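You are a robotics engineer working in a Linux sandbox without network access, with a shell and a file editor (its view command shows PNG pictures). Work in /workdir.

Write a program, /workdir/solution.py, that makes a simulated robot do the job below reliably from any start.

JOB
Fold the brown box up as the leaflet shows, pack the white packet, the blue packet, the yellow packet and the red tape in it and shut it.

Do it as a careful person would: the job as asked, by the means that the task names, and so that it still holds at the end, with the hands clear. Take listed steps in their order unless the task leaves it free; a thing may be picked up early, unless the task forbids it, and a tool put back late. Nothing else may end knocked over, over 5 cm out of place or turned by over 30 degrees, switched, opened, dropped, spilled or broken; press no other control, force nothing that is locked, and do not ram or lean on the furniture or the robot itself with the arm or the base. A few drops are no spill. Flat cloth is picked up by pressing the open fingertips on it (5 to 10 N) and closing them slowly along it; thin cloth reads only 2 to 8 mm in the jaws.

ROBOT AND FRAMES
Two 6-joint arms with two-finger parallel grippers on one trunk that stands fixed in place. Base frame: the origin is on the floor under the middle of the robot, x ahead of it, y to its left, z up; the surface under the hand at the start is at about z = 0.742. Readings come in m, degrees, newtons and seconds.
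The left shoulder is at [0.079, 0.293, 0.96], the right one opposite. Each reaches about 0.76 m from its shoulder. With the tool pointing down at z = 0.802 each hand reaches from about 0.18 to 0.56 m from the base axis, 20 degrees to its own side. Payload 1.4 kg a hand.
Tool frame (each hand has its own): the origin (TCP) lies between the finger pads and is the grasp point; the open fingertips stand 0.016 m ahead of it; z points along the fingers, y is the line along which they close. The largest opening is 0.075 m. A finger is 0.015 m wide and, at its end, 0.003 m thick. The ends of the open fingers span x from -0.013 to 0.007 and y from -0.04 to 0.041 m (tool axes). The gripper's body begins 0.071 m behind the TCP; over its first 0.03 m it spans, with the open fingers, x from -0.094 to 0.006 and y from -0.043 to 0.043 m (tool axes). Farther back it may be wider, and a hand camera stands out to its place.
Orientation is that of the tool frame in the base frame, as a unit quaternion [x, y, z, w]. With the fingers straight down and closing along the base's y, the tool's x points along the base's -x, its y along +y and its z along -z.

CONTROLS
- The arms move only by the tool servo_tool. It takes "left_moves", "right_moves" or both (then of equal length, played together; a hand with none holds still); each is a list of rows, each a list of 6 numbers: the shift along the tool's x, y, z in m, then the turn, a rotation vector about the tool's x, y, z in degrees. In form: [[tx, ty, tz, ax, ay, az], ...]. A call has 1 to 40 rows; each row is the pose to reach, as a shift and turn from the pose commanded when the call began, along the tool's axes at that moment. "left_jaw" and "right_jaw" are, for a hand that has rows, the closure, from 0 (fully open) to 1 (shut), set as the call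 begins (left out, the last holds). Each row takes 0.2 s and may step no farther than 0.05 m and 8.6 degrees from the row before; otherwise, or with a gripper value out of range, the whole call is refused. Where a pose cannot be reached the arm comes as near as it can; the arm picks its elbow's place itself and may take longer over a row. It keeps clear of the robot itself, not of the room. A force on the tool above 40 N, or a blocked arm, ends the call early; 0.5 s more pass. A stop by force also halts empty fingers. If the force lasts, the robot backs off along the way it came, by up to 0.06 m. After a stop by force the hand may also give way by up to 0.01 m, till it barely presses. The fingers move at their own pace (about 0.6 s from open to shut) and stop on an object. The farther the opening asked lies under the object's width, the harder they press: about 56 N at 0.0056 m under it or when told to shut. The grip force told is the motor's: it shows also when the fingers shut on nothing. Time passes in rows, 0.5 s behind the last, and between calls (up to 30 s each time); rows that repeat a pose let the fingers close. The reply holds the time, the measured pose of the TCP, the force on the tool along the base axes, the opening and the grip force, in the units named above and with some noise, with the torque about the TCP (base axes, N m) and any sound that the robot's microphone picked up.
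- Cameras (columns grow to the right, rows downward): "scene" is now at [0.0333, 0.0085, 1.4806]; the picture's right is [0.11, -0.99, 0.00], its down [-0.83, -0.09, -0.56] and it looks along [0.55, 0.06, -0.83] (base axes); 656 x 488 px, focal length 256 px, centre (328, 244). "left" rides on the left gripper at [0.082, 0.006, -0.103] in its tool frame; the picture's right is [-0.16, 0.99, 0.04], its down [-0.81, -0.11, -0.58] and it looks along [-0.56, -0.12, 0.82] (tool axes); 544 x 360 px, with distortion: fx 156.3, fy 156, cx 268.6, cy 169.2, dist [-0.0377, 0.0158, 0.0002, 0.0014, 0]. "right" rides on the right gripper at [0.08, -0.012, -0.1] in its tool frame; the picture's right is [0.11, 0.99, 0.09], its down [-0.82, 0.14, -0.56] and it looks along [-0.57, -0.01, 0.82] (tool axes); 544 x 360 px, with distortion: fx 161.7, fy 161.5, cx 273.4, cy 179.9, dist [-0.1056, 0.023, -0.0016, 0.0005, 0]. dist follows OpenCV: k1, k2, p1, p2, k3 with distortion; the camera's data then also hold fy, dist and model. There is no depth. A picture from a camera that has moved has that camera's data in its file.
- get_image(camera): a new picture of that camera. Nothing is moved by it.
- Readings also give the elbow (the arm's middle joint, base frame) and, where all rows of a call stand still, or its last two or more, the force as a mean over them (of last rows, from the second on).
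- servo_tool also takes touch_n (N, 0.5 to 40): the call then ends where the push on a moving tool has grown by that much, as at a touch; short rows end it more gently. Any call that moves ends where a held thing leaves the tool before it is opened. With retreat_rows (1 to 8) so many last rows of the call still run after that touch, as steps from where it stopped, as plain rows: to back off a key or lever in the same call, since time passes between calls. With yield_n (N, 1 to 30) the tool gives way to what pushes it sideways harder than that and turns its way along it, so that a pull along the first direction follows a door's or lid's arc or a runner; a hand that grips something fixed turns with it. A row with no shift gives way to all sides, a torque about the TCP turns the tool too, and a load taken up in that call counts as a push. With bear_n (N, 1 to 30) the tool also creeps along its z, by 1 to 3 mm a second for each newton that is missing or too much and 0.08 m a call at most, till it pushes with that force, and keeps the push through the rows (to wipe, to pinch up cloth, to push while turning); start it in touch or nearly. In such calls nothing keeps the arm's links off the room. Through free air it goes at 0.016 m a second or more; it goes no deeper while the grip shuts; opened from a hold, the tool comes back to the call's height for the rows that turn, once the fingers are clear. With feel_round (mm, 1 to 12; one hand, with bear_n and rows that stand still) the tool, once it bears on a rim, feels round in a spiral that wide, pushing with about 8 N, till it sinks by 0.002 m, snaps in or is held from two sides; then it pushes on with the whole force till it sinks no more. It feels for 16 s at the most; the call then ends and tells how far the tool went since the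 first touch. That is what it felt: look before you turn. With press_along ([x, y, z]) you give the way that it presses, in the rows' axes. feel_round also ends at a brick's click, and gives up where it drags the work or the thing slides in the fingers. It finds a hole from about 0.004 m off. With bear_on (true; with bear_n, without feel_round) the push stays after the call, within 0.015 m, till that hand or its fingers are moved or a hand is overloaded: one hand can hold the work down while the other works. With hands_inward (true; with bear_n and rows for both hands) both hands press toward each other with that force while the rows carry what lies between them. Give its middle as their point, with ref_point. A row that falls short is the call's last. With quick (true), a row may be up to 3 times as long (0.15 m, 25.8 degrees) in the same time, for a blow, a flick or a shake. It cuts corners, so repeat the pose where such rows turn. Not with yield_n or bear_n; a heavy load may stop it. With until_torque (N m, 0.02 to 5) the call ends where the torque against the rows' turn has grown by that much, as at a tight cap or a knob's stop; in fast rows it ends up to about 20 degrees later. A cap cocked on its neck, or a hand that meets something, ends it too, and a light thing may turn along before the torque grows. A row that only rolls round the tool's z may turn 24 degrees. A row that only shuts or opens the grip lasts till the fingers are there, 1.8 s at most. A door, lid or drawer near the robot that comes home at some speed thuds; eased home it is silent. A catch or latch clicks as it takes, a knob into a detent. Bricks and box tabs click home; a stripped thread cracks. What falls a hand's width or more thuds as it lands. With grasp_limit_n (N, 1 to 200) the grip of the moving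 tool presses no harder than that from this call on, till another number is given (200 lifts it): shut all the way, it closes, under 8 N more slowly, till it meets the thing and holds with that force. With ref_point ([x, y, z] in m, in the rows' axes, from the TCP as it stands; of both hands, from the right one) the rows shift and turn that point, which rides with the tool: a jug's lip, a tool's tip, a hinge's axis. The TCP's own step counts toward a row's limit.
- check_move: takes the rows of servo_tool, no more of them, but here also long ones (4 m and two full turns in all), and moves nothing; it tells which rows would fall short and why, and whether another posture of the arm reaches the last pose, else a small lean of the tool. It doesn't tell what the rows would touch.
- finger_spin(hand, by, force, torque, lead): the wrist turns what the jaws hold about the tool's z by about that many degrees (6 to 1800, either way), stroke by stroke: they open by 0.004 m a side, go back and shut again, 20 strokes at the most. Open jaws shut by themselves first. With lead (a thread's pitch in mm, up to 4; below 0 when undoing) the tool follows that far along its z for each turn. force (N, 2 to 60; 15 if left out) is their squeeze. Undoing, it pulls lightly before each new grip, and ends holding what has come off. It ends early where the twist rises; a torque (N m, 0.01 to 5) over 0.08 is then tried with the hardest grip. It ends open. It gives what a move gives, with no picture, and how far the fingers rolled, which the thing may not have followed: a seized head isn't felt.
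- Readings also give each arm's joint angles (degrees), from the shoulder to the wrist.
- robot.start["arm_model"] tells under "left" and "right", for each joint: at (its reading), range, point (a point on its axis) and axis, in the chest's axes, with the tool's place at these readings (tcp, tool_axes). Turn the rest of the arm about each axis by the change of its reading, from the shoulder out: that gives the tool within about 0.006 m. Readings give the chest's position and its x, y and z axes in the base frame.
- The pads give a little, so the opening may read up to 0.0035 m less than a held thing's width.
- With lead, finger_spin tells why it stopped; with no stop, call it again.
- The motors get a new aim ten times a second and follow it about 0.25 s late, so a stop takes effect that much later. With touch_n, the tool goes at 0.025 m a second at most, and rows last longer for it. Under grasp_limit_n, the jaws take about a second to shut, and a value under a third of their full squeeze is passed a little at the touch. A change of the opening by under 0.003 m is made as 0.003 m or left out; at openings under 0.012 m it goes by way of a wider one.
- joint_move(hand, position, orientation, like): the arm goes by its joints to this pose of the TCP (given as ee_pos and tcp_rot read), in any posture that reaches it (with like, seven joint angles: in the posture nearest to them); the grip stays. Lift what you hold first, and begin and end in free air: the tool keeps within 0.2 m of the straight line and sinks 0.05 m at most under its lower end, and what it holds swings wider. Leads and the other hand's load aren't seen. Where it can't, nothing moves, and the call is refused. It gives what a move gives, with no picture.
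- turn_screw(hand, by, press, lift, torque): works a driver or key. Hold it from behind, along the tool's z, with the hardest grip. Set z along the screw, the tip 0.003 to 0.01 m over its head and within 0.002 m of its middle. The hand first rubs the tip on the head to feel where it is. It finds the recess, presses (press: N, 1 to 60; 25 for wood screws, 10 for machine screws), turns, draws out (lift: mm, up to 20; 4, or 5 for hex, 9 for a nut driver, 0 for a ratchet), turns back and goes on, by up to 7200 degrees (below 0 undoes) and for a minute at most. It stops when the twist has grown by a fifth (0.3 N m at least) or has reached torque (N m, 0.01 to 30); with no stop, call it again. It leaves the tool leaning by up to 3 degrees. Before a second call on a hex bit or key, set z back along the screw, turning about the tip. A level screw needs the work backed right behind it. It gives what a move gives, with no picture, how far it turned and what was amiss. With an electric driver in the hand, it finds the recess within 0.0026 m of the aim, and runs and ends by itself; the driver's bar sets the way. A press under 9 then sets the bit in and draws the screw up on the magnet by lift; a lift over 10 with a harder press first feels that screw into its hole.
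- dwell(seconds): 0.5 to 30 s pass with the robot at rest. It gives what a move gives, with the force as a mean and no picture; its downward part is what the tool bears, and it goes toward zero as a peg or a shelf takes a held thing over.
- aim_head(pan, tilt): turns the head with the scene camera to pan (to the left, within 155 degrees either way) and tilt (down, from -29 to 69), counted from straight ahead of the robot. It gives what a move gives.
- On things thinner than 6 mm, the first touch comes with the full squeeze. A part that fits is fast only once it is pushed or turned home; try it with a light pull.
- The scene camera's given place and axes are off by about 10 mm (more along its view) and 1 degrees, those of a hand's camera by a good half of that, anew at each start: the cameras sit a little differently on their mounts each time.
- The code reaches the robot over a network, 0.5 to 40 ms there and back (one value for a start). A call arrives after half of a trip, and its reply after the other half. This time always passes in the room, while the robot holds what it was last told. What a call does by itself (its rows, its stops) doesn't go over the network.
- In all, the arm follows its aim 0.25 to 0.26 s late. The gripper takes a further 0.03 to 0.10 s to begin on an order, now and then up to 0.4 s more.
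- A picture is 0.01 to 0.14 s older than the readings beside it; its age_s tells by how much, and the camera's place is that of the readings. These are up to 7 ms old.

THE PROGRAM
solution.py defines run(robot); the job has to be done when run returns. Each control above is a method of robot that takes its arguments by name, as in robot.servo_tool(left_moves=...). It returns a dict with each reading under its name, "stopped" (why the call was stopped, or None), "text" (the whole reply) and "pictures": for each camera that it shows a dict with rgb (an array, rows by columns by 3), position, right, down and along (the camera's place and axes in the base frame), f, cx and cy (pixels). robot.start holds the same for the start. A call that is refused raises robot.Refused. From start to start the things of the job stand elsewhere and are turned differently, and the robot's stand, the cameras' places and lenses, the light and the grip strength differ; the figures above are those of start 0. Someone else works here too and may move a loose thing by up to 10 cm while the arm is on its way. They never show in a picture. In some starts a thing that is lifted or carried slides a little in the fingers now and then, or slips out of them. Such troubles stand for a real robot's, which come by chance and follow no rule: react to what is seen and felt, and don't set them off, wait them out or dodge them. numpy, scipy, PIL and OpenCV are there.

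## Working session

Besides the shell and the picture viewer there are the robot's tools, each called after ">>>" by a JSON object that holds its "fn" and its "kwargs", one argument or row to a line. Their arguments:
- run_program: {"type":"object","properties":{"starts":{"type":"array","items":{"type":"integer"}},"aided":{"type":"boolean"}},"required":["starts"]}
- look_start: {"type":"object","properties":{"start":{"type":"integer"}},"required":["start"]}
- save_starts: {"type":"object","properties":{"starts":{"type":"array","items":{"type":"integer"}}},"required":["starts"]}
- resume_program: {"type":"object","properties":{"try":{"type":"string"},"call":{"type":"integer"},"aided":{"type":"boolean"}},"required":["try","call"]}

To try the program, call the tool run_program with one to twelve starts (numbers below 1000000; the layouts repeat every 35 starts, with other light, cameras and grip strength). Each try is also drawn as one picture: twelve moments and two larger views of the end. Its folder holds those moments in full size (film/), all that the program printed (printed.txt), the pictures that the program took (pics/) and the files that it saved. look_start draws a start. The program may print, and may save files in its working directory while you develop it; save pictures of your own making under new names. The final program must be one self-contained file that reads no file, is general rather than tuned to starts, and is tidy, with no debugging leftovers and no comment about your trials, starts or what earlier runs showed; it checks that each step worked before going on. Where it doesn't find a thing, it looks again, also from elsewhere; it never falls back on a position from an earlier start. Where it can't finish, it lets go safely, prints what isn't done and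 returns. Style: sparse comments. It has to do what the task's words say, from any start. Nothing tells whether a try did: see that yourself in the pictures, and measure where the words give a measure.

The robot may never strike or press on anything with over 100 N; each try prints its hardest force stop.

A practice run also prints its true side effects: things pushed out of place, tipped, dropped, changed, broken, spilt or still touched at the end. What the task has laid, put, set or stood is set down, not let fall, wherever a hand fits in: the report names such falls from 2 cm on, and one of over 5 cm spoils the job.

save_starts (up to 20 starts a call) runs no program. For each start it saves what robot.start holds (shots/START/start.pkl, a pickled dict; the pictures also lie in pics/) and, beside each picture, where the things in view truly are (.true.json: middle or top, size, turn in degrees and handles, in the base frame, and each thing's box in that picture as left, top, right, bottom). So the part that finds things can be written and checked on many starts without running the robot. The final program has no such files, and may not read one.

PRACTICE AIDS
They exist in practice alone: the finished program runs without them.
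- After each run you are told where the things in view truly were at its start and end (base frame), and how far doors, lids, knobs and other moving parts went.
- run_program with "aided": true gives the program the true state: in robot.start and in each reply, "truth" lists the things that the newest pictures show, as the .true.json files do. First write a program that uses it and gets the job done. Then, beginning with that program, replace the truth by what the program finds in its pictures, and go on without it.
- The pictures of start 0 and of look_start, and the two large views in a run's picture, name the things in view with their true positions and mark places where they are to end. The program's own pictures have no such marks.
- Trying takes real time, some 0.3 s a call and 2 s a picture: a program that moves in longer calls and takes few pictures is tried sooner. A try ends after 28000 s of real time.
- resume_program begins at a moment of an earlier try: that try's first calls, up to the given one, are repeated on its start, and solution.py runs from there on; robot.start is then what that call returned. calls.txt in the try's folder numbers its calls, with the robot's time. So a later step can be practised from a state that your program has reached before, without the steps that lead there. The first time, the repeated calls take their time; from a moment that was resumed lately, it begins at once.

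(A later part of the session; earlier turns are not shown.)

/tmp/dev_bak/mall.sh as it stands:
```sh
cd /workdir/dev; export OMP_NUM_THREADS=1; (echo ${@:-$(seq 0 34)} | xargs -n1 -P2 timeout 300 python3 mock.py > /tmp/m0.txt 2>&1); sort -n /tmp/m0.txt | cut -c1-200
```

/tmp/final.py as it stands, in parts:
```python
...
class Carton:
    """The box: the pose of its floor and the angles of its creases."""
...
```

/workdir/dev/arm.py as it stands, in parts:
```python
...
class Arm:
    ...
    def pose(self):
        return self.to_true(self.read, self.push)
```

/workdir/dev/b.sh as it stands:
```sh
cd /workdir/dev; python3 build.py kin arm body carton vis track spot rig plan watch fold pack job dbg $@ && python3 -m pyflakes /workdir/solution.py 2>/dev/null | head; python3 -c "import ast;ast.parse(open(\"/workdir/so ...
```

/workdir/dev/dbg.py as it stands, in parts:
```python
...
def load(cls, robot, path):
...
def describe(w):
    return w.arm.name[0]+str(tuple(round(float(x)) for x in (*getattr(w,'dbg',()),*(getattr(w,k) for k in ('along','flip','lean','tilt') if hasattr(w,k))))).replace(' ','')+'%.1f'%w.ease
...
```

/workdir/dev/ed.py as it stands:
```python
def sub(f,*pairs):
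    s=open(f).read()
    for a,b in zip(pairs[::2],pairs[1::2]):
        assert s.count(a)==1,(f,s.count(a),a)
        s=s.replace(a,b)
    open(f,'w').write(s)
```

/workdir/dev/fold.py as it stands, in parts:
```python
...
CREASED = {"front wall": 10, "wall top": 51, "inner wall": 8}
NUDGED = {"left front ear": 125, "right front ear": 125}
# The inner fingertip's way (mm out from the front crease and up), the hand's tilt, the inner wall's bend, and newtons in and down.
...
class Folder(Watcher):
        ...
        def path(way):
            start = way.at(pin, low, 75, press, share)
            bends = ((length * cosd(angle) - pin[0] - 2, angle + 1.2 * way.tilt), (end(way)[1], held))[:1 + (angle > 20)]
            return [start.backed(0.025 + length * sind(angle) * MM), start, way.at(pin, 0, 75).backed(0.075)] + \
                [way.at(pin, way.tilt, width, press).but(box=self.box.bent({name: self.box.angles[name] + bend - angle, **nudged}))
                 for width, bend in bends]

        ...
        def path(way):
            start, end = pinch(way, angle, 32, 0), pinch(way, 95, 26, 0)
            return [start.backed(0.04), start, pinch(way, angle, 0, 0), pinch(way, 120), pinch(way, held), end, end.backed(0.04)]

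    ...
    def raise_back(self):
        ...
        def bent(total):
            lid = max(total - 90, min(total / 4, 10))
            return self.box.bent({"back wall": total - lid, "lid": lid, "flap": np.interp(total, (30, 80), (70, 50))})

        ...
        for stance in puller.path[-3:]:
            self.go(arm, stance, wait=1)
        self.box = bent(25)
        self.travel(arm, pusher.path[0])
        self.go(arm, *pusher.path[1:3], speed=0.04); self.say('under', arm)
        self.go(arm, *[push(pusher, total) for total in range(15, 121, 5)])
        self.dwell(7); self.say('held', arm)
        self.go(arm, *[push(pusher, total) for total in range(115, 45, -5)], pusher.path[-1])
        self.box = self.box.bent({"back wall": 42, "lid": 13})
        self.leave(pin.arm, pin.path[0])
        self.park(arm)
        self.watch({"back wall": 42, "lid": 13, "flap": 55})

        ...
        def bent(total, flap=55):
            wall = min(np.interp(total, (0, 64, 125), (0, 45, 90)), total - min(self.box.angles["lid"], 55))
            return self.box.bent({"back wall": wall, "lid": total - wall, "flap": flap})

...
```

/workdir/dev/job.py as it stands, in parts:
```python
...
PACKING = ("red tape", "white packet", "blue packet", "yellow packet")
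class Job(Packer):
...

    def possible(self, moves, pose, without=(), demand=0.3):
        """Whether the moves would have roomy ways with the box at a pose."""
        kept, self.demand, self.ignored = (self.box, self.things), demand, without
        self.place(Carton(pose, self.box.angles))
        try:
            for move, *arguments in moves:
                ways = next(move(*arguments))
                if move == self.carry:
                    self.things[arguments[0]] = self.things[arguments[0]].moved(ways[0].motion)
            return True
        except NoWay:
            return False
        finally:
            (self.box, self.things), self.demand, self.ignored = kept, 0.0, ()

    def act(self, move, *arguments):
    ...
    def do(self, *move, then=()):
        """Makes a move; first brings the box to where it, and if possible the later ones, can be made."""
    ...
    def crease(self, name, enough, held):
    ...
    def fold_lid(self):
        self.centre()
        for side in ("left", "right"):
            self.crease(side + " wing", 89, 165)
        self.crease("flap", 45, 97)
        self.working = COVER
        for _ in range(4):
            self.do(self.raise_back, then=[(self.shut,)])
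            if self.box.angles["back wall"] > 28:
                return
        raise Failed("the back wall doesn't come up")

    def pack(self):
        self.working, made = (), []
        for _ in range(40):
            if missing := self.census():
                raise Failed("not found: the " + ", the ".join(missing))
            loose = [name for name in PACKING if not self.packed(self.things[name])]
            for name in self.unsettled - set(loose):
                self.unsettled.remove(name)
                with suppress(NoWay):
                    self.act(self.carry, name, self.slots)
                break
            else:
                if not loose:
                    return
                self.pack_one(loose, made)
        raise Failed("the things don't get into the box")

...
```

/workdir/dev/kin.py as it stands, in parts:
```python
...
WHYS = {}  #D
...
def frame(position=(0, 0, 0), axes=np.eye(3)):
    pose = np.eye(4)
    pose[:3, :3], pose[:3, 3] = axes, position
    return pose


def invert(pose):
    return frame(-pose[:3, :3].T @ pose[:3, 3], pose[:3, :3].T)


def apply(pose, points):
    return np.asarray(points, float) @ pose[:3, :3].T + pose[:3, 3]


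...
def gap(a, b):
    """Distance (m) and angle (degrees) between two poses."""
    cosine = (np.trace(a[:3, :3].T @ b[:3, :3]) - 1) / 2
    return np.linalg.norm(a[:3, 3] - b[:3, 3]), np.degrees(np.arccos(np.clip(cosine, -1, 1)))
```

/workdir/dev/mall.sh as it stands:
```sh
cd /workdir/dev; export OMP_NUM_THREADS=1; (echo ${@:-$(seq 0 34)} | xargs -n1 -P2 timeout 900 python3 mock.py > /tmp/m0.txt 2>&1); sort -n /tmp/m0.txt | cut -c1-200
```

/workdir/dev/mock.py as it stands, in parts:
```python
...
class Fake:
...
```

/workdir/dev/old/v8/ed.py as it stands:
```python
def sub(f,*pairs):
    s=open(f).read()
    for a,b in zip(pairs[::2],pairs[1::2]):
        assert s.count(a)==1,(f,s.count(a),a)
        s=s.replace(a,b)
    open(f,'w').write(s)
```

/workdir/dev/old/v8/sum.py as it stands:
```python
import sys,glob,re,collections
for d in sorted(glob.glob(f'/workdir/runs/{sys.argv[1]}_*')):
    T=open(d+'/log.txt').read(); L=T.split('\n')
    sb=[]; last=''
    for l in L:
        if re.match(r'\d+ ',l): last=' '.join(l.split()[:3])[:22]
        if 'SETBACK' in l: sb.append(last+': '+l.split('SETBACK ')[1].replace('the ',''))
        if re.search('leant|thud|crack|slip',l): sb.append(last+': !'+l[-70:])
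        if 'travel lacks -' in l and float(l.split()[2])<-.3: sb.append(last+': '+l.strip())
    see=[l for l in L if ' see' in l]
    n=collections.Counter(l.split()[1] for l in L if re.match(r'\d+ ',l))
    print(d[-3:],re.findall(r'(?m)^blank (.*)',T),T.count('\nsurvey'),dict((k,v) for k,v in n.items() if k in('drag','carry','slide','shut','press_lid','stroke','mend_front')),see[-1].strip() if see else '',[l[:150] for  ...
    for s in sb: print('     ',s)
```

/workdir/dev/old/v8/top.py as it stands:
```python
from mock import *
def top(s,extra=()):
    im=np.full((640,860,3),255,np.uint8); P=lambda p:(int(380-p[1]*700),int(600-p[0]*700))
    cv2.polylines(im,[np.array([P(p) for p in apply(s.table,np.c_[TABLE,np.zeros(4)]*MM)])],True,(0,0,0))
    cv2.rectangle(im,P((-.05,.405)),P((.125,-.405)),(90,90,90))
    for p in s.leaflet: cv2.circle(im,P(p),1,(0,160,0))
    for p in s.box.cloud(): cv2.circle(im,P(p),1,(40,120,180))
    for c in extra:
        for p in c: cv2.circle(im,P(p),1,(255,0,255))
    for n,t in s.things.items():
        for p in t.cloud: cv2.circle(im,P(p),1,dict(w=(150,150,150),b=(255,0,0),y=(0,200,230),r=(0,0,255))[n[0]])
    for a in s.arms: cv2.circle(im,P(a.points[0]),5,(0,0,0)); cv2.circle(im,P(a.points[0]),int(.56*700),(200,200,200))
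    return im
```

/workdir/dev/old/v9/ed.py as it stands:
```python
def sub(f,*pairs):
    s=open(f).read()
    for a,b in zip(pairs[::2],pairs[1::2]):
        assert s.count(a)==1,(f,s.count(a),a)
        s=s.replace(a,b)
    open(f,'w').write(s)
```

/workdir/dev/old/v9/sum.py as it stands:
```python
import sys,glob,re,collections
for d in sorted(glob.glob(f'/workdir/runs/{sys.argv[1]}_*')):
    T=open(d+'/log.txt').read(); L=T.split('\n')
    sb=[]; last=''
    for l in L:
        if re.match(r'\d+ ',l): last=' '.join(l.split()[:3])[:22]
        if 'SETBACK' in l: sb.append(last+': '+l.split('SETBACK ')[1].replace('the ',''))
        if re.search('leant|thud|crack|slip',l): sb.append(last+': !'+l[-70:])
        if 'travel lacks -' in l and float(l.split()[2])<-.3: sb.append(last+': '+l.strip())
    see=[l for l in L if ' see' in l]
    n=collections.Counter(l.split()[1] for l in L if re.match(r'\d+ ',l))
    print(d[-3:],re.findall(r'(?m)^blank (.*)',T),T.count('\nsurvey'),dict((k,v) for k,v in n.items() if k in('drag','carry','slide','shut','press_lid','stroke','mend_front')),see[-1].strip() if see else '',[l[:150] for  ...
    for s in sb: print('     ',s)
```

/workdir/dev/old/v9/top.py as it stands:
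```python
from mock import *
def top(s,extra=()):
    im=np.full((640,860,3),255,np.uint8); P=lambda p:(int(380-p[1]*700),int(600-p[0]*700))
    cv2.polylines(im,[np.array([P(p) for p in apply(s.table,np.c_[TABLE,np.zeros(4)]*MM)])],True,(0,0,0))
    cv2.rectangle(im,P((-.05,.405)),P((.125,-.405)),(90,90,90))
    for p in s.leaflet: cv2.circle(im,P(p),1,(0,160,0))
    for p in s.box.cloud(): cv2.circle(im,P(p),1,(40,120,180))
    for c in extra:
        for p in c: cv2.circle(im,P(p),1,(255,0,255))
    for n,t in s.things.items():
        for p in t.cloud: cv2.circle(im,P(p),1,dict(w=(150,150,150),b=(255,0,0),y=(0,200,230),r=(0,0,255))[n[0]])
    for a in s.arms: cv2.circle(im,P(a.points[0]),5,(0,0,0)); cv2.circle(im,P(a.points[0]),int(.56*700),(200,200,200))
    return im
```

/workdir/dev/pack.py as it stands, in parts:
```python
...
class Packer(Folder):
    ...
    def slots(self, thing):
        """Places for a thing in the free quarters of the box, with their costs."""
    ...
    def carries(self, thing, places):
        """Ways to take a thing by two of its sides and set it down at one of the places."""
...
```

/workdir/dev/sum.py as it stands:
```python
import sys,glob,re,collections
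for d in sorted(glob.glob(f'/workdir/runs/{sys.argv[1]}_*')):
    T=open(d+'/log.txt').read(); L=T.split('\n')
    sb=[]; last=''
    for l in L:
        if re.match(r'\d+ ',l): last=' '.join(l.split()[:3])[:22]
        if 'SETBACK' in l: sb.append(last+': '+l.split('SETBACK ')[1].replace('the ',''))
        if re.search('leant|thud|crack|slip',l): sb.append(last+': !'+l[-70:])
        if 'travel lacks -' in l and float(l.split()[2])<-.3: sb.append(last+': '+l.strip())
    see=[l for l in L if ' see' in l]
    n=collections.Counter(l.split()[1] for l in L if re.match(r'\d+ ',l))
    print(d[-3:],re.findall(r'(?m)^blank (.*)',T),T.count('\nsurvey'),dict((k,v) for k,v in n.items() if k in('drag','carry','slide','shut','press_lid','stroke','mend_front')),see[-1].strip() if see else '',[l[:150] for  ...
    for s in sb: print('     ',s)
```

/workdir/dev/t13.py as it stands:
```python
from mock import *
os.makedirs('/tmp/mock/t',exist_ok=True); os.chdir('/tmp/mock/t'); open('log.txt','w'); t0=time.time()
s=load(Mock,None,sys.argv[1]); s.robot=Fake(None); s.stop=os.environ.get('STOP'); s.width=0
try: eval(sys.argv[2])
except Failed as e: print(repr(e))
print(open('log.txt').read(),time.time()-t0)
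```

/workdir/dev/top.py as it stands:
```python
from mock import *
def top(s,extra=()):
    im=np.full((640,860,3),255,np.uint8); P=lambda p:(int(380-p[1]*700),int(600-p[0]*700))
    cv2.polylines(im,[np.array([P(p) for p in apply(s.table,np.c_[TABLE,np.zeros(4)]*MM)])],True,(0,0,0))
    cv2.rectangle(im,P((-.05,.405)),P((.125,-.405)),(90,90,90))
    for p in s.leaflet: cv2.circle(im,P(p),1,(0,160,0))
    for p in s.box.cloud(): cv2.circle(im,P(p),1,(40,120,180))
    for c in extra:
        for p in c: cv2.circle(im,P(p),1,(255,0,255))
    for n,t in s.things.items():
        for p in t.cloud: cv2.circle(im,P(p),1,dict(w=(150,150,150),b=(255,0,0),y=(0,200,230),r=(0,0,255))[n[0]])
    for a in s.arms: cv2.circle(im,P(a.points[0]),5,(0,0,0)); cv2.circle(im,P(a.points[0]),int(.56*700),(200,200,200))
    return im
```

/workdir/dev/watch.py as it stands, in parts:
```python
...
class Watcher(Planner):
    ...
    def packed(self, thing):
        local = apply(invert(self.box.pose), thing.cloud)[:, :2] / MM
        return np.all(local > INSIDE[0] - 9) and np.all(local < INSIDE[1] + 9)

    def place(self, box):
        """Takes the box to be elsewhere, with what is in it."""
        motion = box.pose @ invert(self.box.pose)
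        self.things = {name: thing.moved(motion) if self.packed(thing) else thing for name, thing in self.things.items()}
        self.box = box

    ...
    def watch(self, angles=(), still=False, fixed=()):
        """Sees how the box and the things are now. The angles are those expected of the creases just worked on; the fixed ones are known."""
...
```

```bash
cd /workdir/dev; export OMP_NUM_THREADS=1; cat /tmp/m2.txt | cut -c1-200; cat > t14.py <<'EOF'
from top import *
os.makedirs('/tmp/mock/t',exist_ok=True); os.chdir('/tmp/mock/t'); open('log.txt','w'); t0=time.time()
s=load(Mock,None,sys.argv[1]); s.robot=Fake(None); s.stop=None; s.width=0
R=s.ranked
def ranked(ways,path,*a,**k):
    if path.__name__=='take':
        WHYS.clear(); g=list(R(ways,path,*a,**k)); print('  grips',[describe(w) for w in g][:14],len(g),WHYS); WHYS.clear(); return iter(g)
    return R(ways,path,*a,**k)
s.ranked=ranked
for n,t in s.things.items():
    if s.packed(t): continue
    print(n,t.pose[:3,3]*1000,len(s.slots(t)))
    print('  ->',next(iter(s.carries(t,s.slots(t))),None) is not None,WHYS,'%.0f'%(time.time()-t0))
cv2.imwrite('/workdir/view/a.png',top(s))
EOF
rm -f ../view/a.png; timeout 500 python3 t14.py 112_start541/787; cat body.py
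```

```text
191 112s drags 7 carries 9 slides 0 lacks 5 ok
226 118s drags 6 carries 10 slides 0 lacks 4 ok
yellow packet [ 276.7 -199.8  733.8] 40
  grips [] 0 {'reach': 48, 'things': 28, 'plate': 4}
  grips [] 0 {'reach': 48, 'things': 28, 'plate': 4}
  -> False {} 0
red tape [ 333.4 -246.5  733.8] 144
  grips ['r(120,0,0)1.0', 'r(120,0,0)1.0', 'r(120,14,14)0.4', 'r(240,34,34)0.3', 'r(240,44,44)0.3', 'r(120,14,14)0.4', 'r(240,34,34)0.7', 'l(120,34,34)0.0', 'l(120,34,34)0.4', 'r(210,44,44)0.5', 'r(210,34,34)0.3', 'r(240,44,44)0.3'] 12 {'reach': 160, 'things': 74, 'leaflet': 4, 'plate': 2}
  grips ['r(120,0,0)1.0', 'r(120,0,0)1.0', 'r(120,14,14)0.4', 'r(240,34,34)0.3', 'r(240,44,44)0.3', 'r(120,14,14)0.4', 'r(240,34,34)0.7', 'l(120,34,34)0.0', 'l(120,34,34)0.4', 'r(210,44,44)0.5', 'r(210,34,34)0.3', 'r(240,44,44)0.3'] 12 {'reach': 160, 'things': 74, 'leaflet': 4, 'plate': 2}
  -> False {'things': 94, 'leaflet': 8, 'reach': 56} 1
white packet [220.7 -66.6 733.8] 40
  grips [] 0 {'reach': 28, 'things': 34, 'plate': 18}
  grips [] 0 {'reach': 28, 'things': 34, 'plate': 18}
  -> False {} 1
from arm import *

# ---------------------------------------------------------------- the robot's shape


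def corners(xs, ys, zs):
    return np.array([[x, y, z] for x in xs for y in ys for z in zs], float)


FINGER = np.vstack([corners((-7.5, 7.5), (0, 3), [0]), corners((-60, 7.5), (0, 22), [-72])]) * MM
PALM = corners((-94, 7), (-48, 48), (-87, -112)) * MM
KNUCKLE = np.vstack([corners((-44, 7.5), (0, 17), [-48]), corners((-90, 7.5), (0, 26), (-70, -87))]) * MM
CAMERA = np.vstack([corners((66, 100), (-20, 20), (-104, -140)), corners([0], (-12, 12), (-125, -150))]) * MM
TRUNK = np.array([[[-0.1, -0.43, 0.79], [0.152, 0.43, 0.862]], [[-0.1, -0.06, 0.86], [0.06, 0.06, 1.6]]] +
                 [[[-0.02, y - 0.06, 0.86], [0.125, y + 0.06, 0.99]] for y in (-0.293, 0.293)])


class Solid:
    def __init__(self, points):
        self.points, self.planes = points, np.unique(ConvexHull(points).equations.round(6), axis=0)

    def distance(self, points):
        return np.min((points @ self.planes[:, :3].T + self.planes[:, 3]).max(1), initial=1)


JAW_PARTS, HAND_PARTS = [Solid(FINGER), Solid(KNUCKLE)], [Solid(PALM), Solid(CAMERA)]


class Shape:
    """An arm in one posture: its hand as convex solids, the rest as a chain of balls."""

    RADII = np.r_[[0.042] * 7, [0.04] * 7, [0.036] * 6]

    def __init__(self, arm, angles, opening, base=np.eye(4)):
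        links = base @ np.array(arm.links(angles))
        self.pose, self.opening = links[5] @ arm.tool, opening
        shoulder, elbow, fore = (apply(links[j], arm.points[j]) for j in (1, 2, 3))
        wrist, palm = apply(links[3], arm.wrist), apply(self.pose, [-0.044, 0, -0.135])
        self.balls = np.vstack([np.linspace(shoulder, elbow, 7),
                                np.linspace(apply(links[2], arm.points[2] + [0.03, 0, 0.055]), fore, 7),
                                np.linspace(wrist, palm, 3), apply(links[3], arm.wrist + [[0, 0, 0.035], [0.035, 0, 0], [0.03, 0, 0.04]])])
        jaw = np.vstack([FINGER, KNUCKLE]) + EY * opening / 2
        self.corners = apply(self.pose, np.vstack([jaw[:4], jaw[:4] * [1, -1, 1], jaw[4:], jaw[4:] * [1, -1, 1], PALM, CAMERA]))

    def bodies(self):
        """Convex bodies that cover the arm."""
        cube = corners((-1, 1), (-1, 1), (-1, 1)) * 0.034
        jaws = [(part + EY * self.opening / 2) * [1, sign, 1] for part in (FINGER, KNUCKLE) for sign in (1, -1)]
        return [apply(self.pose, part) for part in (*jaws, PALM, CAMERA)] + \
            [np.vstack([self.balls[a] + cube, self.balls[b] + cube]) for a, b in ((0, 6), (6, 7), (7, 13), (13, 19), (18, 19), (17, 16))]

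    def distance(self, points, fingers=True):
        local = apply(invert(self.pose), points)
        local = local[np.linalg.norm(local - [0, 0, -0.08], axis=1) < 0.18]
        folded = np.c_[local[:, 0], np.abs(local[:, 1]) - self.opening / 2, local[:, 2]]
        folded = folded[fingers | (folded[:, 1] > MM)]
        return min(*(part.distance(local) for part in HAND_PARTS), *(part.distance(folded) for part in JAW_PARTS[not fingers:]),
                   np.min(cdist(points, self.balls) - self.RADII, initial=1))

    def from_trunk(self):
        points = np.vstack([self.corners, self.balls[10:]])[:, None]
        away = np.linalg.norm(points - np.clip(points, TRUNK[:, 0], TRUNK[:, 1]), axis=2).min(1)
        return np.min(away - np.r_[np.zeros(len(self.corners)), self.RADII[10:]])

    def from_arm(self, other):
        return min(self.distance(other.corners), other.distance(self.corners),
                   self.distance(other.balls) - 0.04, other.distance(self.balls) - 0.04)
```

View /workdir/view/a.png

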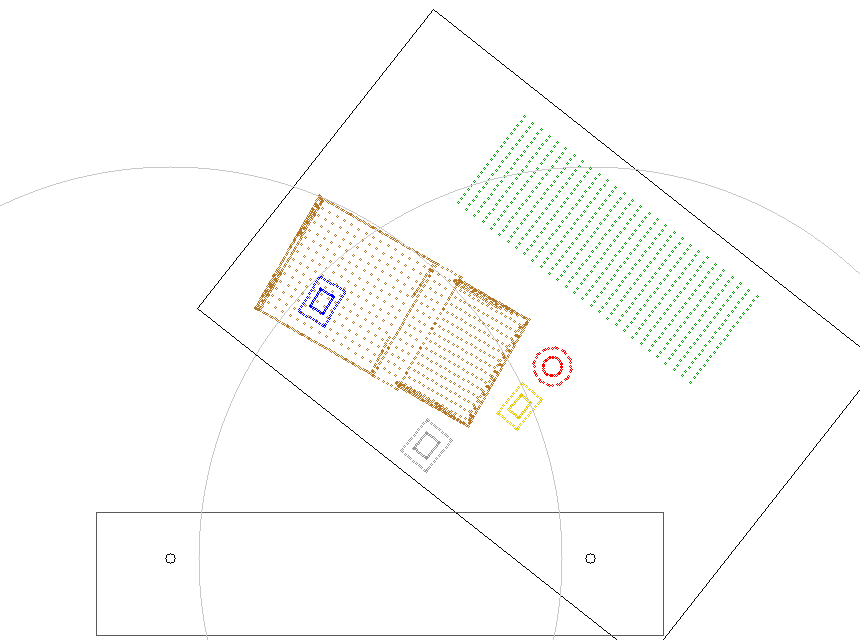

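```bash
cd /workdir/dev; cat > e_.py <<'EOF'
from ed import sub
sub('job.py','''    def possible(self, moves, pose, without=(), demand=0.3):
        """Whether the moves would have roomy ways with the box at a pose."""
        kept, self.demand, self.ignored = (self.box, self.things), demand, without
        self.place(Carton(pose, self.box.angles))
''','''    def possible(self, moves, pose, without=(), demand=0.3, angles=()):
        """Whether the moves would have roomy ways with the box at a pose."""
        kept, self.demand, self.ignored = (self.box, self.things), demand, without
        self.place(Carton(pose, self.box.angles).bent(dict(angles)))
''','''        self.crease("flap", 45, 97)
''','''        self.crease("flap", 45, 97)
        self.do(self.fetch, then=[(self.raise_back,), (self.shut,)])
''','''    def pack(self):
''','''    def fetch(self):
        """Takes into the tray what the raised lid would cut off. A quarter stays free for the hand that holds the floor down."""
        def slots(thing):
            return [(cost, pose) for cost, pose in self.slots(thing) if gap(pose, self.box.pose @ frame([0.035, -0.035, 0]))[0] > 0.04]

        yield ()
        for name in PACKING * 2:
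            behind = name in self.things and apply(invert(self.box.pose), self.things[name].pose[:3, 3])[1] > 0.09
            if behind and not self.possible([(self.carry, name, self.slots)], self.box.pose, angles=RAISED):
                with suppress(NoWay):
                    self.act(self.carry, name, slots)

    def pack(self):
''')
sub('fold.py','''NUDGED = {''','''RAISED = {"back wall": 42, "lid": 13}
NUDGED = {''','''self.box = self.box.bent({"back wall": 42, "lid": 13})''','''self.box = self.box.bent(RAISED)''',
'''self.watch({"back wall": 42, "lid": 13, "flap": 55})''','''self.watch({**RAISED, "flap": 55})''')
EOF
python3 e_.py; export OMP_NUM_THREADS=1; timeout 550 python3 t13.py 112_start541/624 '(s.fold_lid(),s.pack(),s.close())' | cut -c1-160
```

```text
1 drag  l(0,0,0,90)1.0 [444.  -26.1 141.7]
  no way no hand gets at the flap {'reach': 62, 'virtual': 9, 'plate': 19}
  course [418.4  70.6 165.7] ['yellow packet', 'white packet']
2 carry yellow packet  l()0.6 l(0,44,44)0.6
3 carry white packet  l()0.1 l(90,44,44)0.6
4 drag  l(0,0,0,90)1.0 [418.4  70.6 165.7]
5 fetch
6 carry red tape slots r()0.5 r(300,0,0)1.0
  travel lacks -0.1 41 2 right [6.8 1.5]
7 carry white packet slots r()0.0 r(0,44,44)0.1
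8 raise_back r(30,180,0,42)0.3 r(-34,0,180,40)0.2 l(30,0,-20)0.5
9 carry yellow packet slots r()0.1 r(90,44,44)0.6
  travel lacks 2.0 16 2 right [3.5 6.8]
10 slide blue packet l(55,90,0)1.0
11 slide blue packet l(35,0,0)1.0
12 carry blue packet spots l()0.9 l(180,34,34)0.9
13 carry blue packet slots l()0.3 l(180,24,24)0.3
14 shut r(-36,0,180,0)0.9 l(28,0,180,0)1.0 l(25,10,180,0)1.0
 107.86213326454163
```

```bash
cd /workdir/dev; pkill -f mock.py; timeout 575 bash mall.sh 16 51 86 121 156 191 226 261 296 331; sort -n /tmp/m0.txt | cut -c1-200
```

```text
16 114s drags 6 carries 10 slides 0 lacks 5 ok
51 99s drags 5 carries 10 slides 0 lacks 3 ok
86 63s drags 5 carries 7 slides 1 lacks 2 ok
121 87s drags 4 carries 11 slides 1 lacks 1 ok
156 61s drags 5 carries 8 slides 0 lacks 2 ok
191 103s drags 5 carries 11 slides 1 lacks 5 ok
226 132s drags 6 carries 10 slides 0 lacks 5 ok
261 134s drags 6 carries 11 slides 0 lacks 2 ok
296 101s drags 4 carries 9 slides 0 lacks 3 ok
331 129s drags 4 carries 11 slides 0 lacks 7 ok
16 114s drags 6 carries 10 slides 0 lacks 5 ok
51 99s drags 5 carries 10 slides 0 lacks 3 ok
86 63s drags 5 carries 7 slides 1 lacks 2 ok
121 87s drags 4 carries 11 slides 1 lacks 1 ok
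156 61s drags 5 carries 8 slides 0 lacks 2 ok
191 103s drags 5 carries 11 slides 1 lacks 5 ok
226 132s drags 6 carries 10 slides 0 lacks 5 ok
261 134s drags 6 carries 11 slides 0 lacks 2 ok
296 101s drags 4 carries 9 slides 0 lacks 3 ok
331 129s drags 4 carries 11 slides 0 lacks 7 ok
```

```bash
cd /workdir/dev; cat > e_.py <<'EOF'
from ed import sub
sub('job.py','''        for _ in range(4):
            self.do(self.raise_back, then=[(self.shut,)])
            if self.box.angles["back wall"] > 28:
''','''        for enough in (28, 20, 18, 16):
            self.do(self.raise_back, then=[(self.shut,)])
            if self.box.angles["back wall"] > enough:
''')
EOF
python3 e_.py; echo none > blind.txt; bash b.sh aided x2
```

```text
(no output)
```

>>> {"fn": "run_program", "kwargs": {
  "starts": [611,646,681,716,628,612],
  "aided": true
}}

```text
start 611: the program ran to its end; ended at 1790 s after 871 calls; force stops 1, the hardest at 40 N; side effects: none; picture: runs/119_start611/film.png
truly, at the start (base frame, m): brown box middle [0.315, -0.138, 0.736], turned 146.0 degrees; white packet middle [0.426, 0.205, 0.746], turned -108.0 degrees; brown box inside top [0.314, -0.14, 0.738], turned 146.0 degrees; blue packet middle [0.469, 0.127, 0.745], turned -112.0 degrees; yellow packet middle [0.369, 0.112, 0.745], turned 29.0 degrees; red tape middle [0.547, 0.008, 0.744], turned 51.0 degrees; brown box front wall middle [0.384, -0.037, 0.736], turned to -0.0 degrees (shut 90.0, open 0.0); brown box right side middle [0.218, -0.072, 0.736], turned to 0.0 degrees (shut 90.0, open 0.0); brown box wall top middle [0.4, -0.014, 0.736], turned to -0.0 degrees (shut 90.0, open 0.0); brown box left side middle [0.411, -0.204, 0.736], turned to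 0.0 degrees (shut 90.0, open 0.0); brown box right front ear middle [0.287, 0.029, 0.736], turned to -0.0 degrees (shut 90.0, open 0.0); brown box back wall middle [0.246, -0.239, 0.736], turned to -0.0 degrees (shut 90.0, open 0.0); brown box inner wall middle [0.416, 0.01, 0.736], turned to 0.0 degrees (shut 90.0, open 0.0); brown box left front ear middle [0.48, -0.103, 0.736], turned to -0.0 degrees (shut 90.0, open 0.0); brown box right back ear middle [0.149, -0.173, 0.736], turned to 0.0 degrees (shut 90.0, open 0.0); brown box left back ear middle [0.342, -0.305, 0.736], turned to 0.0 degrees (shut 90.0, open 0.0)
truly, at the end (base frame, m): medium buffing wheel middle [0.418, 0.386, 0.742], turned -97.0 degrees; box leaflet middle [0.516, -0.335, 0.868], turned -128.0 degrees; large buffing wheel middle [0.476, 0.294, 0.742], turned -151.0 degrees
truly, parts that move: brown box front wall turns from 90 (shut) to 0 (open) degrees: -0 at the start, -0.1 to 90.5 on the way, 89.5 at the end; brown box right side turns from 90 (shut) to 0 (open) degrees: 0 at the start, 0 to 146.2 on the way, 89.8 at the end; brown box wall top turns from 90 (shut) to 0 (open) degrees: -0 at the start, -0.1 to 97.8 on the way, 94.2 at the end; brown box left side turns from 90 (shut) to 0 (open) degrees: 0 at the start, 0 to 148.9 on the way, 89.7 at the end; brown box right front ear turns from 90 (shut) to 0 (open) degrees: -0 at the start, -22.9 to 152.4 on the way, 89.6 at the end; brown box back wall turns from 90 (shut) to 0 (open) degrees: -0 at the start, -1 to 90.5 on the way, 87.7 at the end; brown box inner wall turns from 90 (shut) to 0 (open) degrees: 0 at the start, 0 to 106.3 on the way, 85 at the end; brown box left front ear turns from 90 (shut) to 0 (open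) degrees: -0 at the start, -29.6 to 152.9 on the way, 89.6 at the end

start 646: the program ran to its end; ended at 1928 s after 967 calls; force stops 0; side effects: none; picture: runs/119_start646/film.png
truly, at the start (base frame, m): brown box middle [0.315, -0.138, 0.736], turned 146.0 degrees; white packet middle [0.426, 0.205, 0.746], turned -108.0 degrees; brown box inside top [0.314, -0.14, 0.738], turned 146.0 degrees; blue packet middle [0.469, 0.127, 0.745], turned -112.0 degrees; yellow packet middle [0.369, 0.112, 0.745], turned 29.0 degrees; red tape middle [0.547, 0.008, 0.744], turned 51.0 degrees; brown box front wall middle [0.384, -0.037, 0.736], turned to -0.0 degrees (shut 90.0, open 0.0); brown box right side middle [0.218, -0.072, 0.736], turned to 0.0 degrees (shut 90.0, open 0.0); brown box wall top middle [0.4, -0.014, 0.736], turned to -0.0 degrees (shut 90.0, open 0.0); brown box right front ear middle [0.287, 0.029, 0.736], turned to -0.0 degrees (shut 90.0, open 0.0); brown box left side middle [0.411, -0.204, 0.736], turned to 0.0 degrees (shut 90.0, open 0.0); brown box inner wall middle [0.416, 0.01, 0.736], turned to 0.0 degrees (shut 90.0, open 0.0); brown box left front ear middle [0.48, -0.103, 0.736], turned to -0.0 degrees (shut 90.0, open 0.0); brown box back wall middle [0.246, -0.239, 0.736], turned to -0.0 degrees (shut 90.0, open 0.0); brown box right back ear middle [0.149, -0.173, 0.736], turned to 0.0 degrees (shut 90.0, open 0.0); large buffing wheel middle [0.475, 0.294, 0.742], turned -151.0 degrees
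truly, at the end (base frame, m): brown box middle [0.388, 0.066, 0.736], turned 165.0 degrees; medium buffing wheel middle [0.418, 0.386, 0.742], turned -97.0 degrees; box leaflet middle [0.516, -0.335, 0.868], turned -128.0 degrees; large buffing wheel middle [0.475, 0.294, 0.742], turned -151.0 degrees
truly, parts that move: brown box front wall turns from 90 (shut) to 0 (open) degrees: -0 at the start, -0.1 to 90.5 on the way, 89.5 at the end; brown box right side turns from 90 (shut) to 0 (open) degrees: 0 at the start, 0 to 146.5 on the way, 89.8 at the end; brown box wall top turns from 90 (shut) to 0 (open) degrees: -0 at the start, -0.2 to 97.3 on the way, 94.3 at the end; brown box right front ear turns from 90 (shut) to 0 (open) degrees: -0 at the start, -23.7 to 149.8 on the way, 89.6 at the end; brown box left side turns from 90 (shut) to 0 (open) degrees: 0 at the start, 0 to 148.4 on the way, 89.7 at the end; brown box inner wall turns from 90 (shut) to 0 (open) degrees: 0 at the start, 0 to 109.6 on the way, 84.9 at the end; brown box left front ear turns from 90 (shut) to 0 (open) degrees: -0 at the start, -28.4 to 154.5 on the way, 89.6 at the end; brown box back wall turns from 90 (shut) to 0 (open) degrees: -0 at the start, -0.4 to 90.5 on the way, 87.7 at the end

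start 681: the program ran to its end; ended at 2222 s after 1048 calls; force stops 1, the hardest at 40 N; side effects: none; picture: runs/119_start681/film.png
truly, at the start (base frame, m): brown box middle [0.315, -0.138, 0.736], turned 146.0 degrees; white packet middle [0.426, 0.205, 0.746], turned -108.0 degrees; brown box inside top [0.314, -0.14, 0.738], turned 146.0 degrees; blue packet middle [0.469, 0.127, 0.745], turned -112.0 degrees; yellow packet middle [0.369, 0.112, 0.745], turned 29.0 degrees; red tape middle [0.547, 0.008, 0.744], turned 51.0 degrees; brown box front wall middle [0.384, -0.037, 0.736], turned to -0.0 degrees (shut 90.0, open 0.0); brown box right side middle [0.218, -0.072, 0.736], turned to 0.0 degrees (shut 90.0, open 0.0); brown box right front ear middle [0.287, 0.029, 0.736], turned to -0.0 degrees (shut 90.0, open 0.0); brown box wall top middle [0.4, -0.014, 0.736], turned to -0.0 degrees (shut 90.0, open 0.0); large buffing wheel middle [0.476, 0.294, 0.742], turned -151.0 degrees; brown box left side middle [0.411, -0.204, 0.736], turned to 0.0 degrees (shut 90.0, open 0.0); brown box inner wall middle [0.416, 0.01, 0.736], turned to 0.0 degrees (shut 90.0, open 0.0); brown box back wall middle [0.246, -0.239, 0.736], turned to -0.0 degrees (shut 90.0, open 0.0); brown box left front ear middle [0.48, -0.103, 0.736], turned to -0.0 degrees (shut 90.0, open 0.0); brown box right back ear middle [0.149, -0.173, 0.736], turned to 0.0 degrees (shut 90.0, open 0.0)
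truly, at the end (base frame, m): medium buffing wheel middle [0.418, 0.386, 0.742], turned -97.0 degrees; box leaflet middle [0.516, -0.335, 0.868], turned -128.0 degrees
truly, parts that move: brown box front wall turns from 90 (shut) to 0 (open) degrees: -0 at the start, -0.1 to 90.6 on the way, 89.5 at the end; brown box right side turns from 90 (shut) to 0 (open) degrees: 0 at the start, 0 to 143.3 on the way, 90.2 at the end; brown box right front ear turns from 90 (shut) to 0 (open) degrees: -0 at the start, -15.4 to 152.2 on the way, 89.6 at the end; brown box wall top turns from 90 (shut) to 0 (open) degrees: -0 at the start, -0.2 to 97.2 on the way, 94.1 at the end; brown box left side turns from 90 (shut) to 0 (open) degrees: 0 at the start, 0 to 146.7 on the way, 91.5 at the end; brown box inner wall turns from 90 (shut) to 0 (open) degrees: 0 at the start, 0 to 108.7 on the way, 85.2 at the end; brown box back wall turns from 90 (shut) to 0 (open) degrees: -0 at the start, -0.4 to 87.9 on the way, 87.7 at the end; brown box left front ear turns from 90 (shut) to 0 (open) degrees: -0 at the start, -24.2 to 158.7 on the way, 89.6 at the end

start 716: the program ran to its end; ended at 1797 s after 862 calls; force stops 0; side effects: none; picture: runs/119_start716/film.png
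truly, at the start (base frame, m): brown box middle [0.315, -0.138, 0.736], turned 146.0 degrees; white packet middle [0.426, 0.205, 0.746], turned -108.0 degrees; brown box inside top [0.314, -0.14, 0.738], turned 146.0 degrees; blue packet middle [0.469, 0.127, 0.745], turned -112.0 degrees; yellow packet middle [0.369, 0.112, 0.745], turned 29.0 degrees; red tape middle [0.547, 0.008, 0.744], turned 51.0 degrees; brown box right side middle [0.218, -0.072, 0.736], turned to 0.0 degrees (shut 90.0, open 0.0); brown box right back ear middle [0.149, -0.173, 0.736], turned to 0.0 degrees (shut 90.0, open 0.0); brown box back wall middle [0.246, -0.239, 0.736], turned to -0.0 degrees (shut 90.0, open 0.0); brown box right front ear middle [0.287, 0.029, 0.736], turned to -0.0 degrees (shut 90.0, open 0.0); brown box front wall middle [0.384, -0.037, 0.736], turned to -0.0 degrees (shut 90.0, open 0.0); brown box wall top middle [0.4, -0.014, 0.736], turned to -0.0 degrees (shut 90.0, open 0.0); medium buffing wheel middle [0.418, 0.386, 0.742], turned -97.0 degrees; brown box left side middle [0.411, -0.204, 0.736], turned to 0.0 degrees (shut 90.0, open 0.0); brown box inner wall middle [0.416, 0.01, 0.736], turned to 0.0 degrees (shut 90.0, open 0.0); brown box left back ear middle [0.342, -0.305, 0.736], turned to 0.0 degrees (shut 90.0, open 0.0)
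truly, at the end (base frame, m): medium buffing wheel middle [0.418, 0.386, 0.742], turned -97.0 degrees; box leaflet middle [0.516, -0.335, 0.868], turned -128.0 degrees; large buffing wheel middle [0.476, 0.294, 0.742], turned -151.0 degrees; brown box right front ear middle [0.37, 0.191, 0.762], turned to 89.6 degrees (shut 90.0, open 0.0)
truly, parts that move: brown box right side turns from 90 (shut) to 0 (open) degrees: 0 at the start, 0 to 146.6 on the way, 89.8 at the end; brown box right back ear turns from 90 (shut) to 0 (open) degrees: 0 at the start, -24.3 to 155.5 on the way, 89.5 at the end; brown box back wall turns from 90 (shut) to 0 (open) degrees: -0 at the start, -0.2 to 90.5 on the way, 87.7 at the end; brown box right front ear turns from 90 (shut) to 0 (open) degrees: -0 at the start, -24 to 151.1 on the way, 89.6 at the end; brown box front wall turns from 90 (shut) to 0 (open) degrees: -0 at the start, -0.1 to 90.6 on the way, 89.5 at the end; brown box wall top turns from 90 (shut) to 0 (open) degrees: -0 at the start, -0.2 to 97.7 on the way, 94.2 at the end; brown box left side turns from 90 (shut) to 0 (open) degrees: 0 at the start, 0 to 146.4 on the way, 89.8 at the end; brown box inner wall turns from 90 (shut) to 0 (open) degrees: 0 at the start, 0 to 107.6 on the way, 85.1 at the end

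start 628: the program ran to its end; ended at 1768 s after 827 calls; force stops 0; side effects: none; picture: runs/119_start628/film.png
truly, at the start (base frame, m): brown box middle [0.337, -0.055, 0.748], turned 137.0 degrees; white packet middle [0.511, 0.249, 0.757], turned 27.0 degrees; brown box inside top [0.336, -0.056, 0.749], turned 137.0 degrees; blue packet middle [0.705, -0.054, 0.757], turned -91.0 degrees; yellow packet middle [0.588, -0.039, 0.756], turned -139.0 degrees; red tape middle [0.555, 0.074, 0.756], turned 147.0 degrees; brown box back wall middle [0.253, -0.144, 0.748], turned to -0.0 degrees (shut 90.0, open 0.0); brown box left back ear middle [0.339, -0.224, 0.748], turned to 0.0 degrees (shut 90.0, open 0.0); brown box left side middle [0.422, -0.135, 0.748], turned to 0.0 degrees (shut 90.0, open 0.0); brown box right back ear middle [0.168, -0.064, 0.748], turned to 0.0 degrees (shut 90.0, open 0.0); brown box right side middle [0.251, 0.025, 0.748], turned to -0.0 degrees (shut 90.0, open 0.0); brown box lid middle [0.173, -0.23, 0.748], turned to 0.0 degrees (shut 90.0, open 0.0); medium buffing wheel middle [0.456, 0.418, 0.753], turned -125.0 degrees; brown box front wall middle [0.42, 0.035, 0.748], turned to -0.0 degrees (shut 90.0, open 0.0); brown box left lid wing middle [0.249, -0.305, 0.748], turned to 0.0 degrees (shut 90.0, open 0.0); brown box left front ear middle [0.506, -0.045, 0.748], turned to -0.0 degrees (shut 90.0, open 0.0)
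truly, at the end (base frame, m): brown box middle [0.384, 0.078, 0.748], turned 169.0 degrees; blue packet middle [0.668, -0.048, 0.767], turned -93.0 degrees; medium buffing wheel middle [0.456, 0.418, 0.753], turned -125.0 degrees; battery cell middle [-0.112, -0.696, 0.785], turned 50.0 degrees; battery cell middle [-0.145, -0.667, 0.785], turned 50.0 degrees
truly, parts that move: brown box back wall turns from 90 (shut) to 0 (open) degrees: -0 at the start, -0.4 to 90.5 on the way, 87.7 at the end; brown box left back ear turns from 90 (shut) to 0 (open) degrees: 0 at the start, -24.2 to 152.3 on the way, 89.5 at the end; brown box left side turns from 90 (shut) to 0 (open) degrees: 0 at the start, 0 to 146.5 on the way, 89.7 at the end; brown box right back ear turns from 90 (shut) to 0 (open) degrees: 0 at the start, -16.3 to 161.7 on the way, 89.5 at the end; brown box right side turns from 90 (shut) to 0 (open) degrees: -0 at the start, -0 to 143.4 on the way, 89.9 at the end; brown box lid turns from 90 (shut) to 0 (open) degrees: 0 at the start, -4.2 to 94.4 on the way, 94.4 at the end; brown box front wall turns from 90 (shut) to 0 (open) degrees: -0 at the start, -0.8 to 90.8 on the way, 89.5 at the end; brown box left lid wing turns from 90 (shut) to 0 (open) degrees: 0 at the start, 0 to 161.1 on the way, 94.5 at the end

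start 612: the program ran to its end; ended at 1636 s after 789 calls; force stops 1, the hardest at 40 N; side effects: none; picture: runs/119_start612/film.png
truly, at the start (base frame, m): brown box middle [0.442, -0.321, 0.741], turned 169.0 degrees; white packet middle [0.45, -0.027, 0.751], turned -26.0 degrees; brown box inside top [0.442, -0.322, 0.743], turned 169.0 degrees; blue packet middle [0.354, -0.093, 0.75], turned 155.0 degrees; yellow packet middle [0.538, 0.043, 0.75], turned -180.0 degrees; red tape middle [0.664, -0.023, 0.749], turned -11.0 degrees; polishing case middle [0.345, 0.413, 0.777], turned -94.0 degrees; brown box right side middle [0.327, -0.299, 0.741], turned to 0.0 degrees (shut 90.0, open 0.0); brown box right front ear middle [0.35, -0.178, 0.741], turned to -0.0 degrees (shut 90.0, open 0.0); brown box front wall middle [0.465, -0.201, 0.741], turned to -0.0 degrees (shut 90.0, open 0.0); brown box wall top middle [0.47, -0.172, 0.741], turned to -0.0 degrees (shut 90.0, open 0.0); brown box right back ear middle [0.304, -0.418, 0.741], turned to 0.0 degrees (shut 90.0, open 0.0); brown box inner wall middle [0.475, -0.144, 0.741], turned to 0.0 degrees (shut 90.0, open 0.0); white polish bar middle [0.519, 0.384, 0.752], turned -92.0 degrees; oil bottle middle [0.486, 0.246, 0.778], turned -56.0 degrees; medium buffing wheel middle [0.257, 0.17, 0.747], turned -70.0 degrees
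truly, at the end (base frame, m): brown box middle [0.466, -0.117, 0.741], turned 175.0 degrees; polishing case middle [0.345, 0.413, 0.777], turned -94.0 degrees; white polish bar middle [0.519, 0.384, 0.752], turned -92.0 degrees; wax tin middle [0.552, 0.541, 0.753], turned -34.0 degrees; medium buffing wheel middle [0.257, 0.17, 0.747], turned -70.0 degrees; green polish bar middle [0.553, 0.466, 0.752], turned -67.0 degrees; brown box right back ear middle [0.396, -0.205, 0.767], turned to 89.5 degrees (shut 90.0, open 0.0)
truly, parts that move: brown box right side turns from 90 (shut) to 0 (open) degrees: 0 at the start, 0 to 144.1 on the way, 89.7 at the end; brown box right front ear turns from 90 (shut) to 0 (open) degrees: -0 at the start, -17.4 to 153.1 on the way, 89.6 at the end; brown box front wall turns from 90 (shut) to 0 (open) degrees: -0 at the start, -0.1 to 90.7 on the way, 89.5 at the end; brown box wall top turns from 90 (shut) to 0 (open) degrees: -0 at the start, -0.1 to 98.3 on the way, 94.4 at the end; brown box right back ear turns from 90 (shut) to 0 (open) degrees: 0 at the start, -17.7 to 158.7 on the way, 89.5 at the end; brown box inner wall turns from 90 (shut) to 0 (open) degrees: 0 at the start, -0.8 to 109.2 on the way, 85 at the end; brown box back wall turns from 90 (shut) to 0 (open) degrees: -0 at the start, -0.4 to 90.5 on the way, 87.7 at the end; brown box left side turns from 90 (shut) to 0 (open) degrees: 0 at the start, 0 to 144.6 on the way, 89.7 at the end
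```

```bash
cd /workdir/dev; python3 sum.py 119
```

```text
611 [] 1 {'stroke': 23, 'drag': 6, 'carry': 8, 'slide': 1, 'shut': 1} 870 see2 0.74 bw=91/88 lid=89/94 flap=106/85!?32 ['DONE 871 1789.9'] 
      431 roll_front l(-25,0: left hand was stopped
      703 carry red: ! # 710 servo_tool  ['the right forearm leant on something, up to 6 N']
      777 carry blue: fingers came down on blue packet
612 [] 1 {'stroke': 21, 'drag': 5, 'carry': 6, 'slide': 1, 'shut': 1} 788 see2 0.82 bw=95/88 lid=87/94 flap=104/85!?32 ['DONE 789 1635.7'] 
      131 stroke left: right hand was stopped
628 [] 1 {'stroke': 20, 'drag': 5, 'carry': 8, 'slide': 2, 'shut': 1} 826 see2 0.79 bw=91/88 lid=90/94 flap=106/85! ['DONE 827 1767.8'] 
      237 carry red: red tape is not seen under hand
      250 carry red: red tape is not carried off
      704 carry yellow: yellow packet is not seen under hand
646 [] 1 {'stroke': 22, 'drag': 7, 'carry': 8, 'shut': 1} 966 see2 0.80 bw=92/88 lid=88/94 flap=72/85! ['DONE 967 1927.8'] 
      411 roll_front l(-45,0: inner wall jams
      459 roll_front l(-25,0: inner wall jams
681 [] 1 {'stroke': 22, 'drag': 7, 'carry': 9, 'slide': 8, 'shut': 1} 1047 see2 0.83 bw=90/88 lid=91/94 flap=71/85! ['DONE 1048 2222.3'] 
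      58 stroke left: right hand was stopped
      754 carry yellow: yellow packet is not carried off
      877 slide blue: blue packet doesn't follow finger
      899 slide blue: blue packet doesn't follow finger
      920 slide blue: blue packet doesn't follow finger
      939 slide blue: blue packet doesn't follow finger
716 [] 1 {'stroke': 22, 'drag': 7, 'carry': 8, 'slide': 1, 'shut': 1} 861 see3 0.78 bw=93/88 lid=89/94 flap=108/85!?32 ['DONE 862 1797.4'] 
```

```bash
cd /workdir/runs; cat 119_start628/printed.txt; grep -n "^[0-9]* \(carry\|drag\|slide\|raise_back\|fetch\|shut\)\|course\|SETBACK\|spot\|census\|B=\|heard" 119_start628/log.txt | grep -v "both:" | cut -c1-190
```

```text
5:  52 held -10,6,38,35: r -106,3,21 e-6,3,5 F-0,1,26 o56.6 | box338,-55/137 B=705,-54,757/-91 Ls=40 R=555,74,756/147 W=511,249,757/27 Y=588,-39,756/-139
8:  61 spot b False fit 0.10 shown 0.6 col 0.15 [-0.8  1.  -0.2]
9:  61 spot y False fit 0.43 shown 1.0 col 0.13 [-1.5  0.7 -1.3]
13:  75 spot b True fit 0.65 shown 0.8 col 0.50 [301.8 196.7 -61.6]
17:  91 spot b True fit 0.65 shown 0.8 col 0.89 [301.8 196.7 -61.6]
24:106 drag  r(40,180,0,90)1.0 [349.2  25.5 163.2]
39:  180 spot w False fit 0.53 shown 2.0 col 0.61 [-1.2  0.2  3.1]
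48:  205 spot w False fit 0.31 shown 0.6 col 0.35 [-1.2  0.2  3.1]
52:  222 spot w False fit 0.29 shown 0.6 col 0.33 [-1.2  0.2  3.1]
57:  course [409.7 -26.8 147.2] ['red tape']
58:237 carry red tape  l()0.6 l(60,44,44)0.5
60:  241 spot w False fit 0.32 shown 0.6 col 0.34 [-1.2  0.2  3.1]
61:  SETBACK the red tape is not seen under the hand
63:  246 spot w False fit 0.31 shown 0.6 col 0.35 [-1.2  0.2  3.1]
66:  250 spot w True fit 0.58 shown 1.1 col 0.41 [-1.2  0.2  3.1]
68:  course [409.7 -26.8 147.2] ['red tape']
69:250 carry red tape  l()0.6 l(60,44,44)0.5
71:  255 spot w False fit 0.32 shown 0.6 col 0.35 [-1.2  0.2  3.1]
74:  SETBACK the red tape is not carried off
76:  266 spot w False fit 0.31 shown 0.6 col 0.32 [-1.2  0.2  3.1]
79:  270 spot w True fit 0.59 shown 1.1 col 0.43 [-1.2  0.2  3.1]
81:  course [409.7 -26.8 147.2] ['red tape']
82:270 carry red tape  l()0.6 l(60,44,44)0.6
84:  275 spot w False fit 0.31 shown 0.6 col 0.33 [-1.2  0.2  3.1]
92:287 drag  l(0,180,0,90)1.0 [409.7 -26.8 147.2]
106:  341 spot y True fit 0.60 shown 1.6 col 0.68 [0.7 1.  0.1]
111:  355 spot y True fit 0.59 shown 1.7 col 0.70 [0.7 1.  0.1]
117:  375 spot y True fit 0.59 shown 1.2 col 0.69 [0.7 1.  0.1]
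145:  442 spot y True fit 0.85 shown 4.3 col 1.36 [-7.   2.2  0.1]
147:  # 446 servo_tool  ['heard: click, click']
151:  450 spot w False fit 0.30 shown 1.0 col 0.52 [0.5 0.  0.4]
153:  course [409.7 -26.8 139.2] []
154:450 drag  l(0,0,0,90)1.0 [409.7 -26.8 139.2]
156:  458 spot w False fit 0.41 shown 0.7 col 0.49 [0.5 0.  0.4]
172:  course [448.9  18.6 155.2] []
173:525 drag  l(0,0,0,90)1.0 [448.9  18.6 155.2]
175:  534 spot w False fit 0.24 shown 0.6 col 0.06 [0.5 0.  0.4]
176:  534 spot r True fit 0.53 shown 0.6 col 0.52 [-4.3  5.7  0.2]
197:  course [388.4  70.9 171.2] []
198:631 drag  l(0,180,0,90)1.0 [388.4  70.9 171.2]
200:640 fetch
201:640 raise_back r(0,180,15,42)0.7 r(-40,0,180,40)0.7 l(15,-45,-35)0.6
207:666 carry red tape slots l()0.2 l(60,44,44)0.6
216:686 carry white packet slots l()1.0 l(0,0,0)1.0
225:704 carry yellow packet slots r()0.2 r(180,34,34)0.1
228:  708 spot b True fit 0.83 shown 0.8 col 1.30 [-1.8  4.8 -8.2]
229:  708 spot y False fit 0.55 shown 3.5 col 0.07 [-4.8  2.5  0.1]
230:  SETBACK the yellow packet is not seen under the hand
235:721 carry yellow packet spots r()0.8 r(180,34,34)0.0
238:  726 spot y False fit 0.54 shown 3.2 col -0.07 [-0.4  3.9  0.1]
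246:  739 spot w True fit 0.55 shown 1.7 col 0.22 [ 1.3  2.1 -1.1]
247:  739 spot r True fit 0.57 shown 2.0 col 0.61 [-2.5 -0.5  0.1]
248:741 carry yellow packet slots l()0.9 l(90,24,24)0.9
250:  745 spot b True fit 0.75 shown 0.5 col 0.54 [ 4.1 11.7  1.3]
258:761 slide blue packet l(62,90,0)0.8
260:  768 slid: l -231,42,2 e12,-1,-20 F-4,1,1 | box385,76/170 B=701,-52,757/-91 R=416,100,759/21 W=358,120,760/-10 Y=395,32,759/-99
262:  771 spot b True fit 0.86 shown 1.8 col 0.69 [ 1.2 17.   2.6]
263:773 slide blue packet l(62,90,0)1.0
265:  780 slid: l -235,41,2 e11,-1,-20 F-3,2,2 | box382,78/169 B=668,-48,767/-93/T90 R=414,102,759/20 W=356,122,760/-11 Y=391,34,759/-100 bw=39
267:  783 spot b True fit 0.82 shown 1.1 col 0.59 [-155.5 -316.7   80.8]
268:  786 spot b True fit 0.82 shown 1.1 col 1.35 [-155.5 -316.7   80.8]
269:786 shut r(-36,0,180,0)0.9 l(35,0,180,0)1.0 l(25,0,180,0)1.0
272:  795 spot b True fit 0.87 shown 0.6 col 0.49 [  1.2 -13.4   0.4]
273:  795 spot y False fit 0.37 shown 0.6 col 0.34 [-1.5  6.   0.5]
276:  799 spot w False fit 0.29 shown 0.0 col 0.00 [ 2.  -9.9  2.9]
277:  799 spot b True fit 0.79 shown 0.5 col 1.19 [  1.2 -13.4   0.4]
296:  823 spot b True fit 0.82 shown 0.9 col 1.22 [  1.2 -13.4   0.4]
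298:  826 spot b True fit 0.82 shown 0.9 col 1.21 [  1.2 -13.4   0.4]
```

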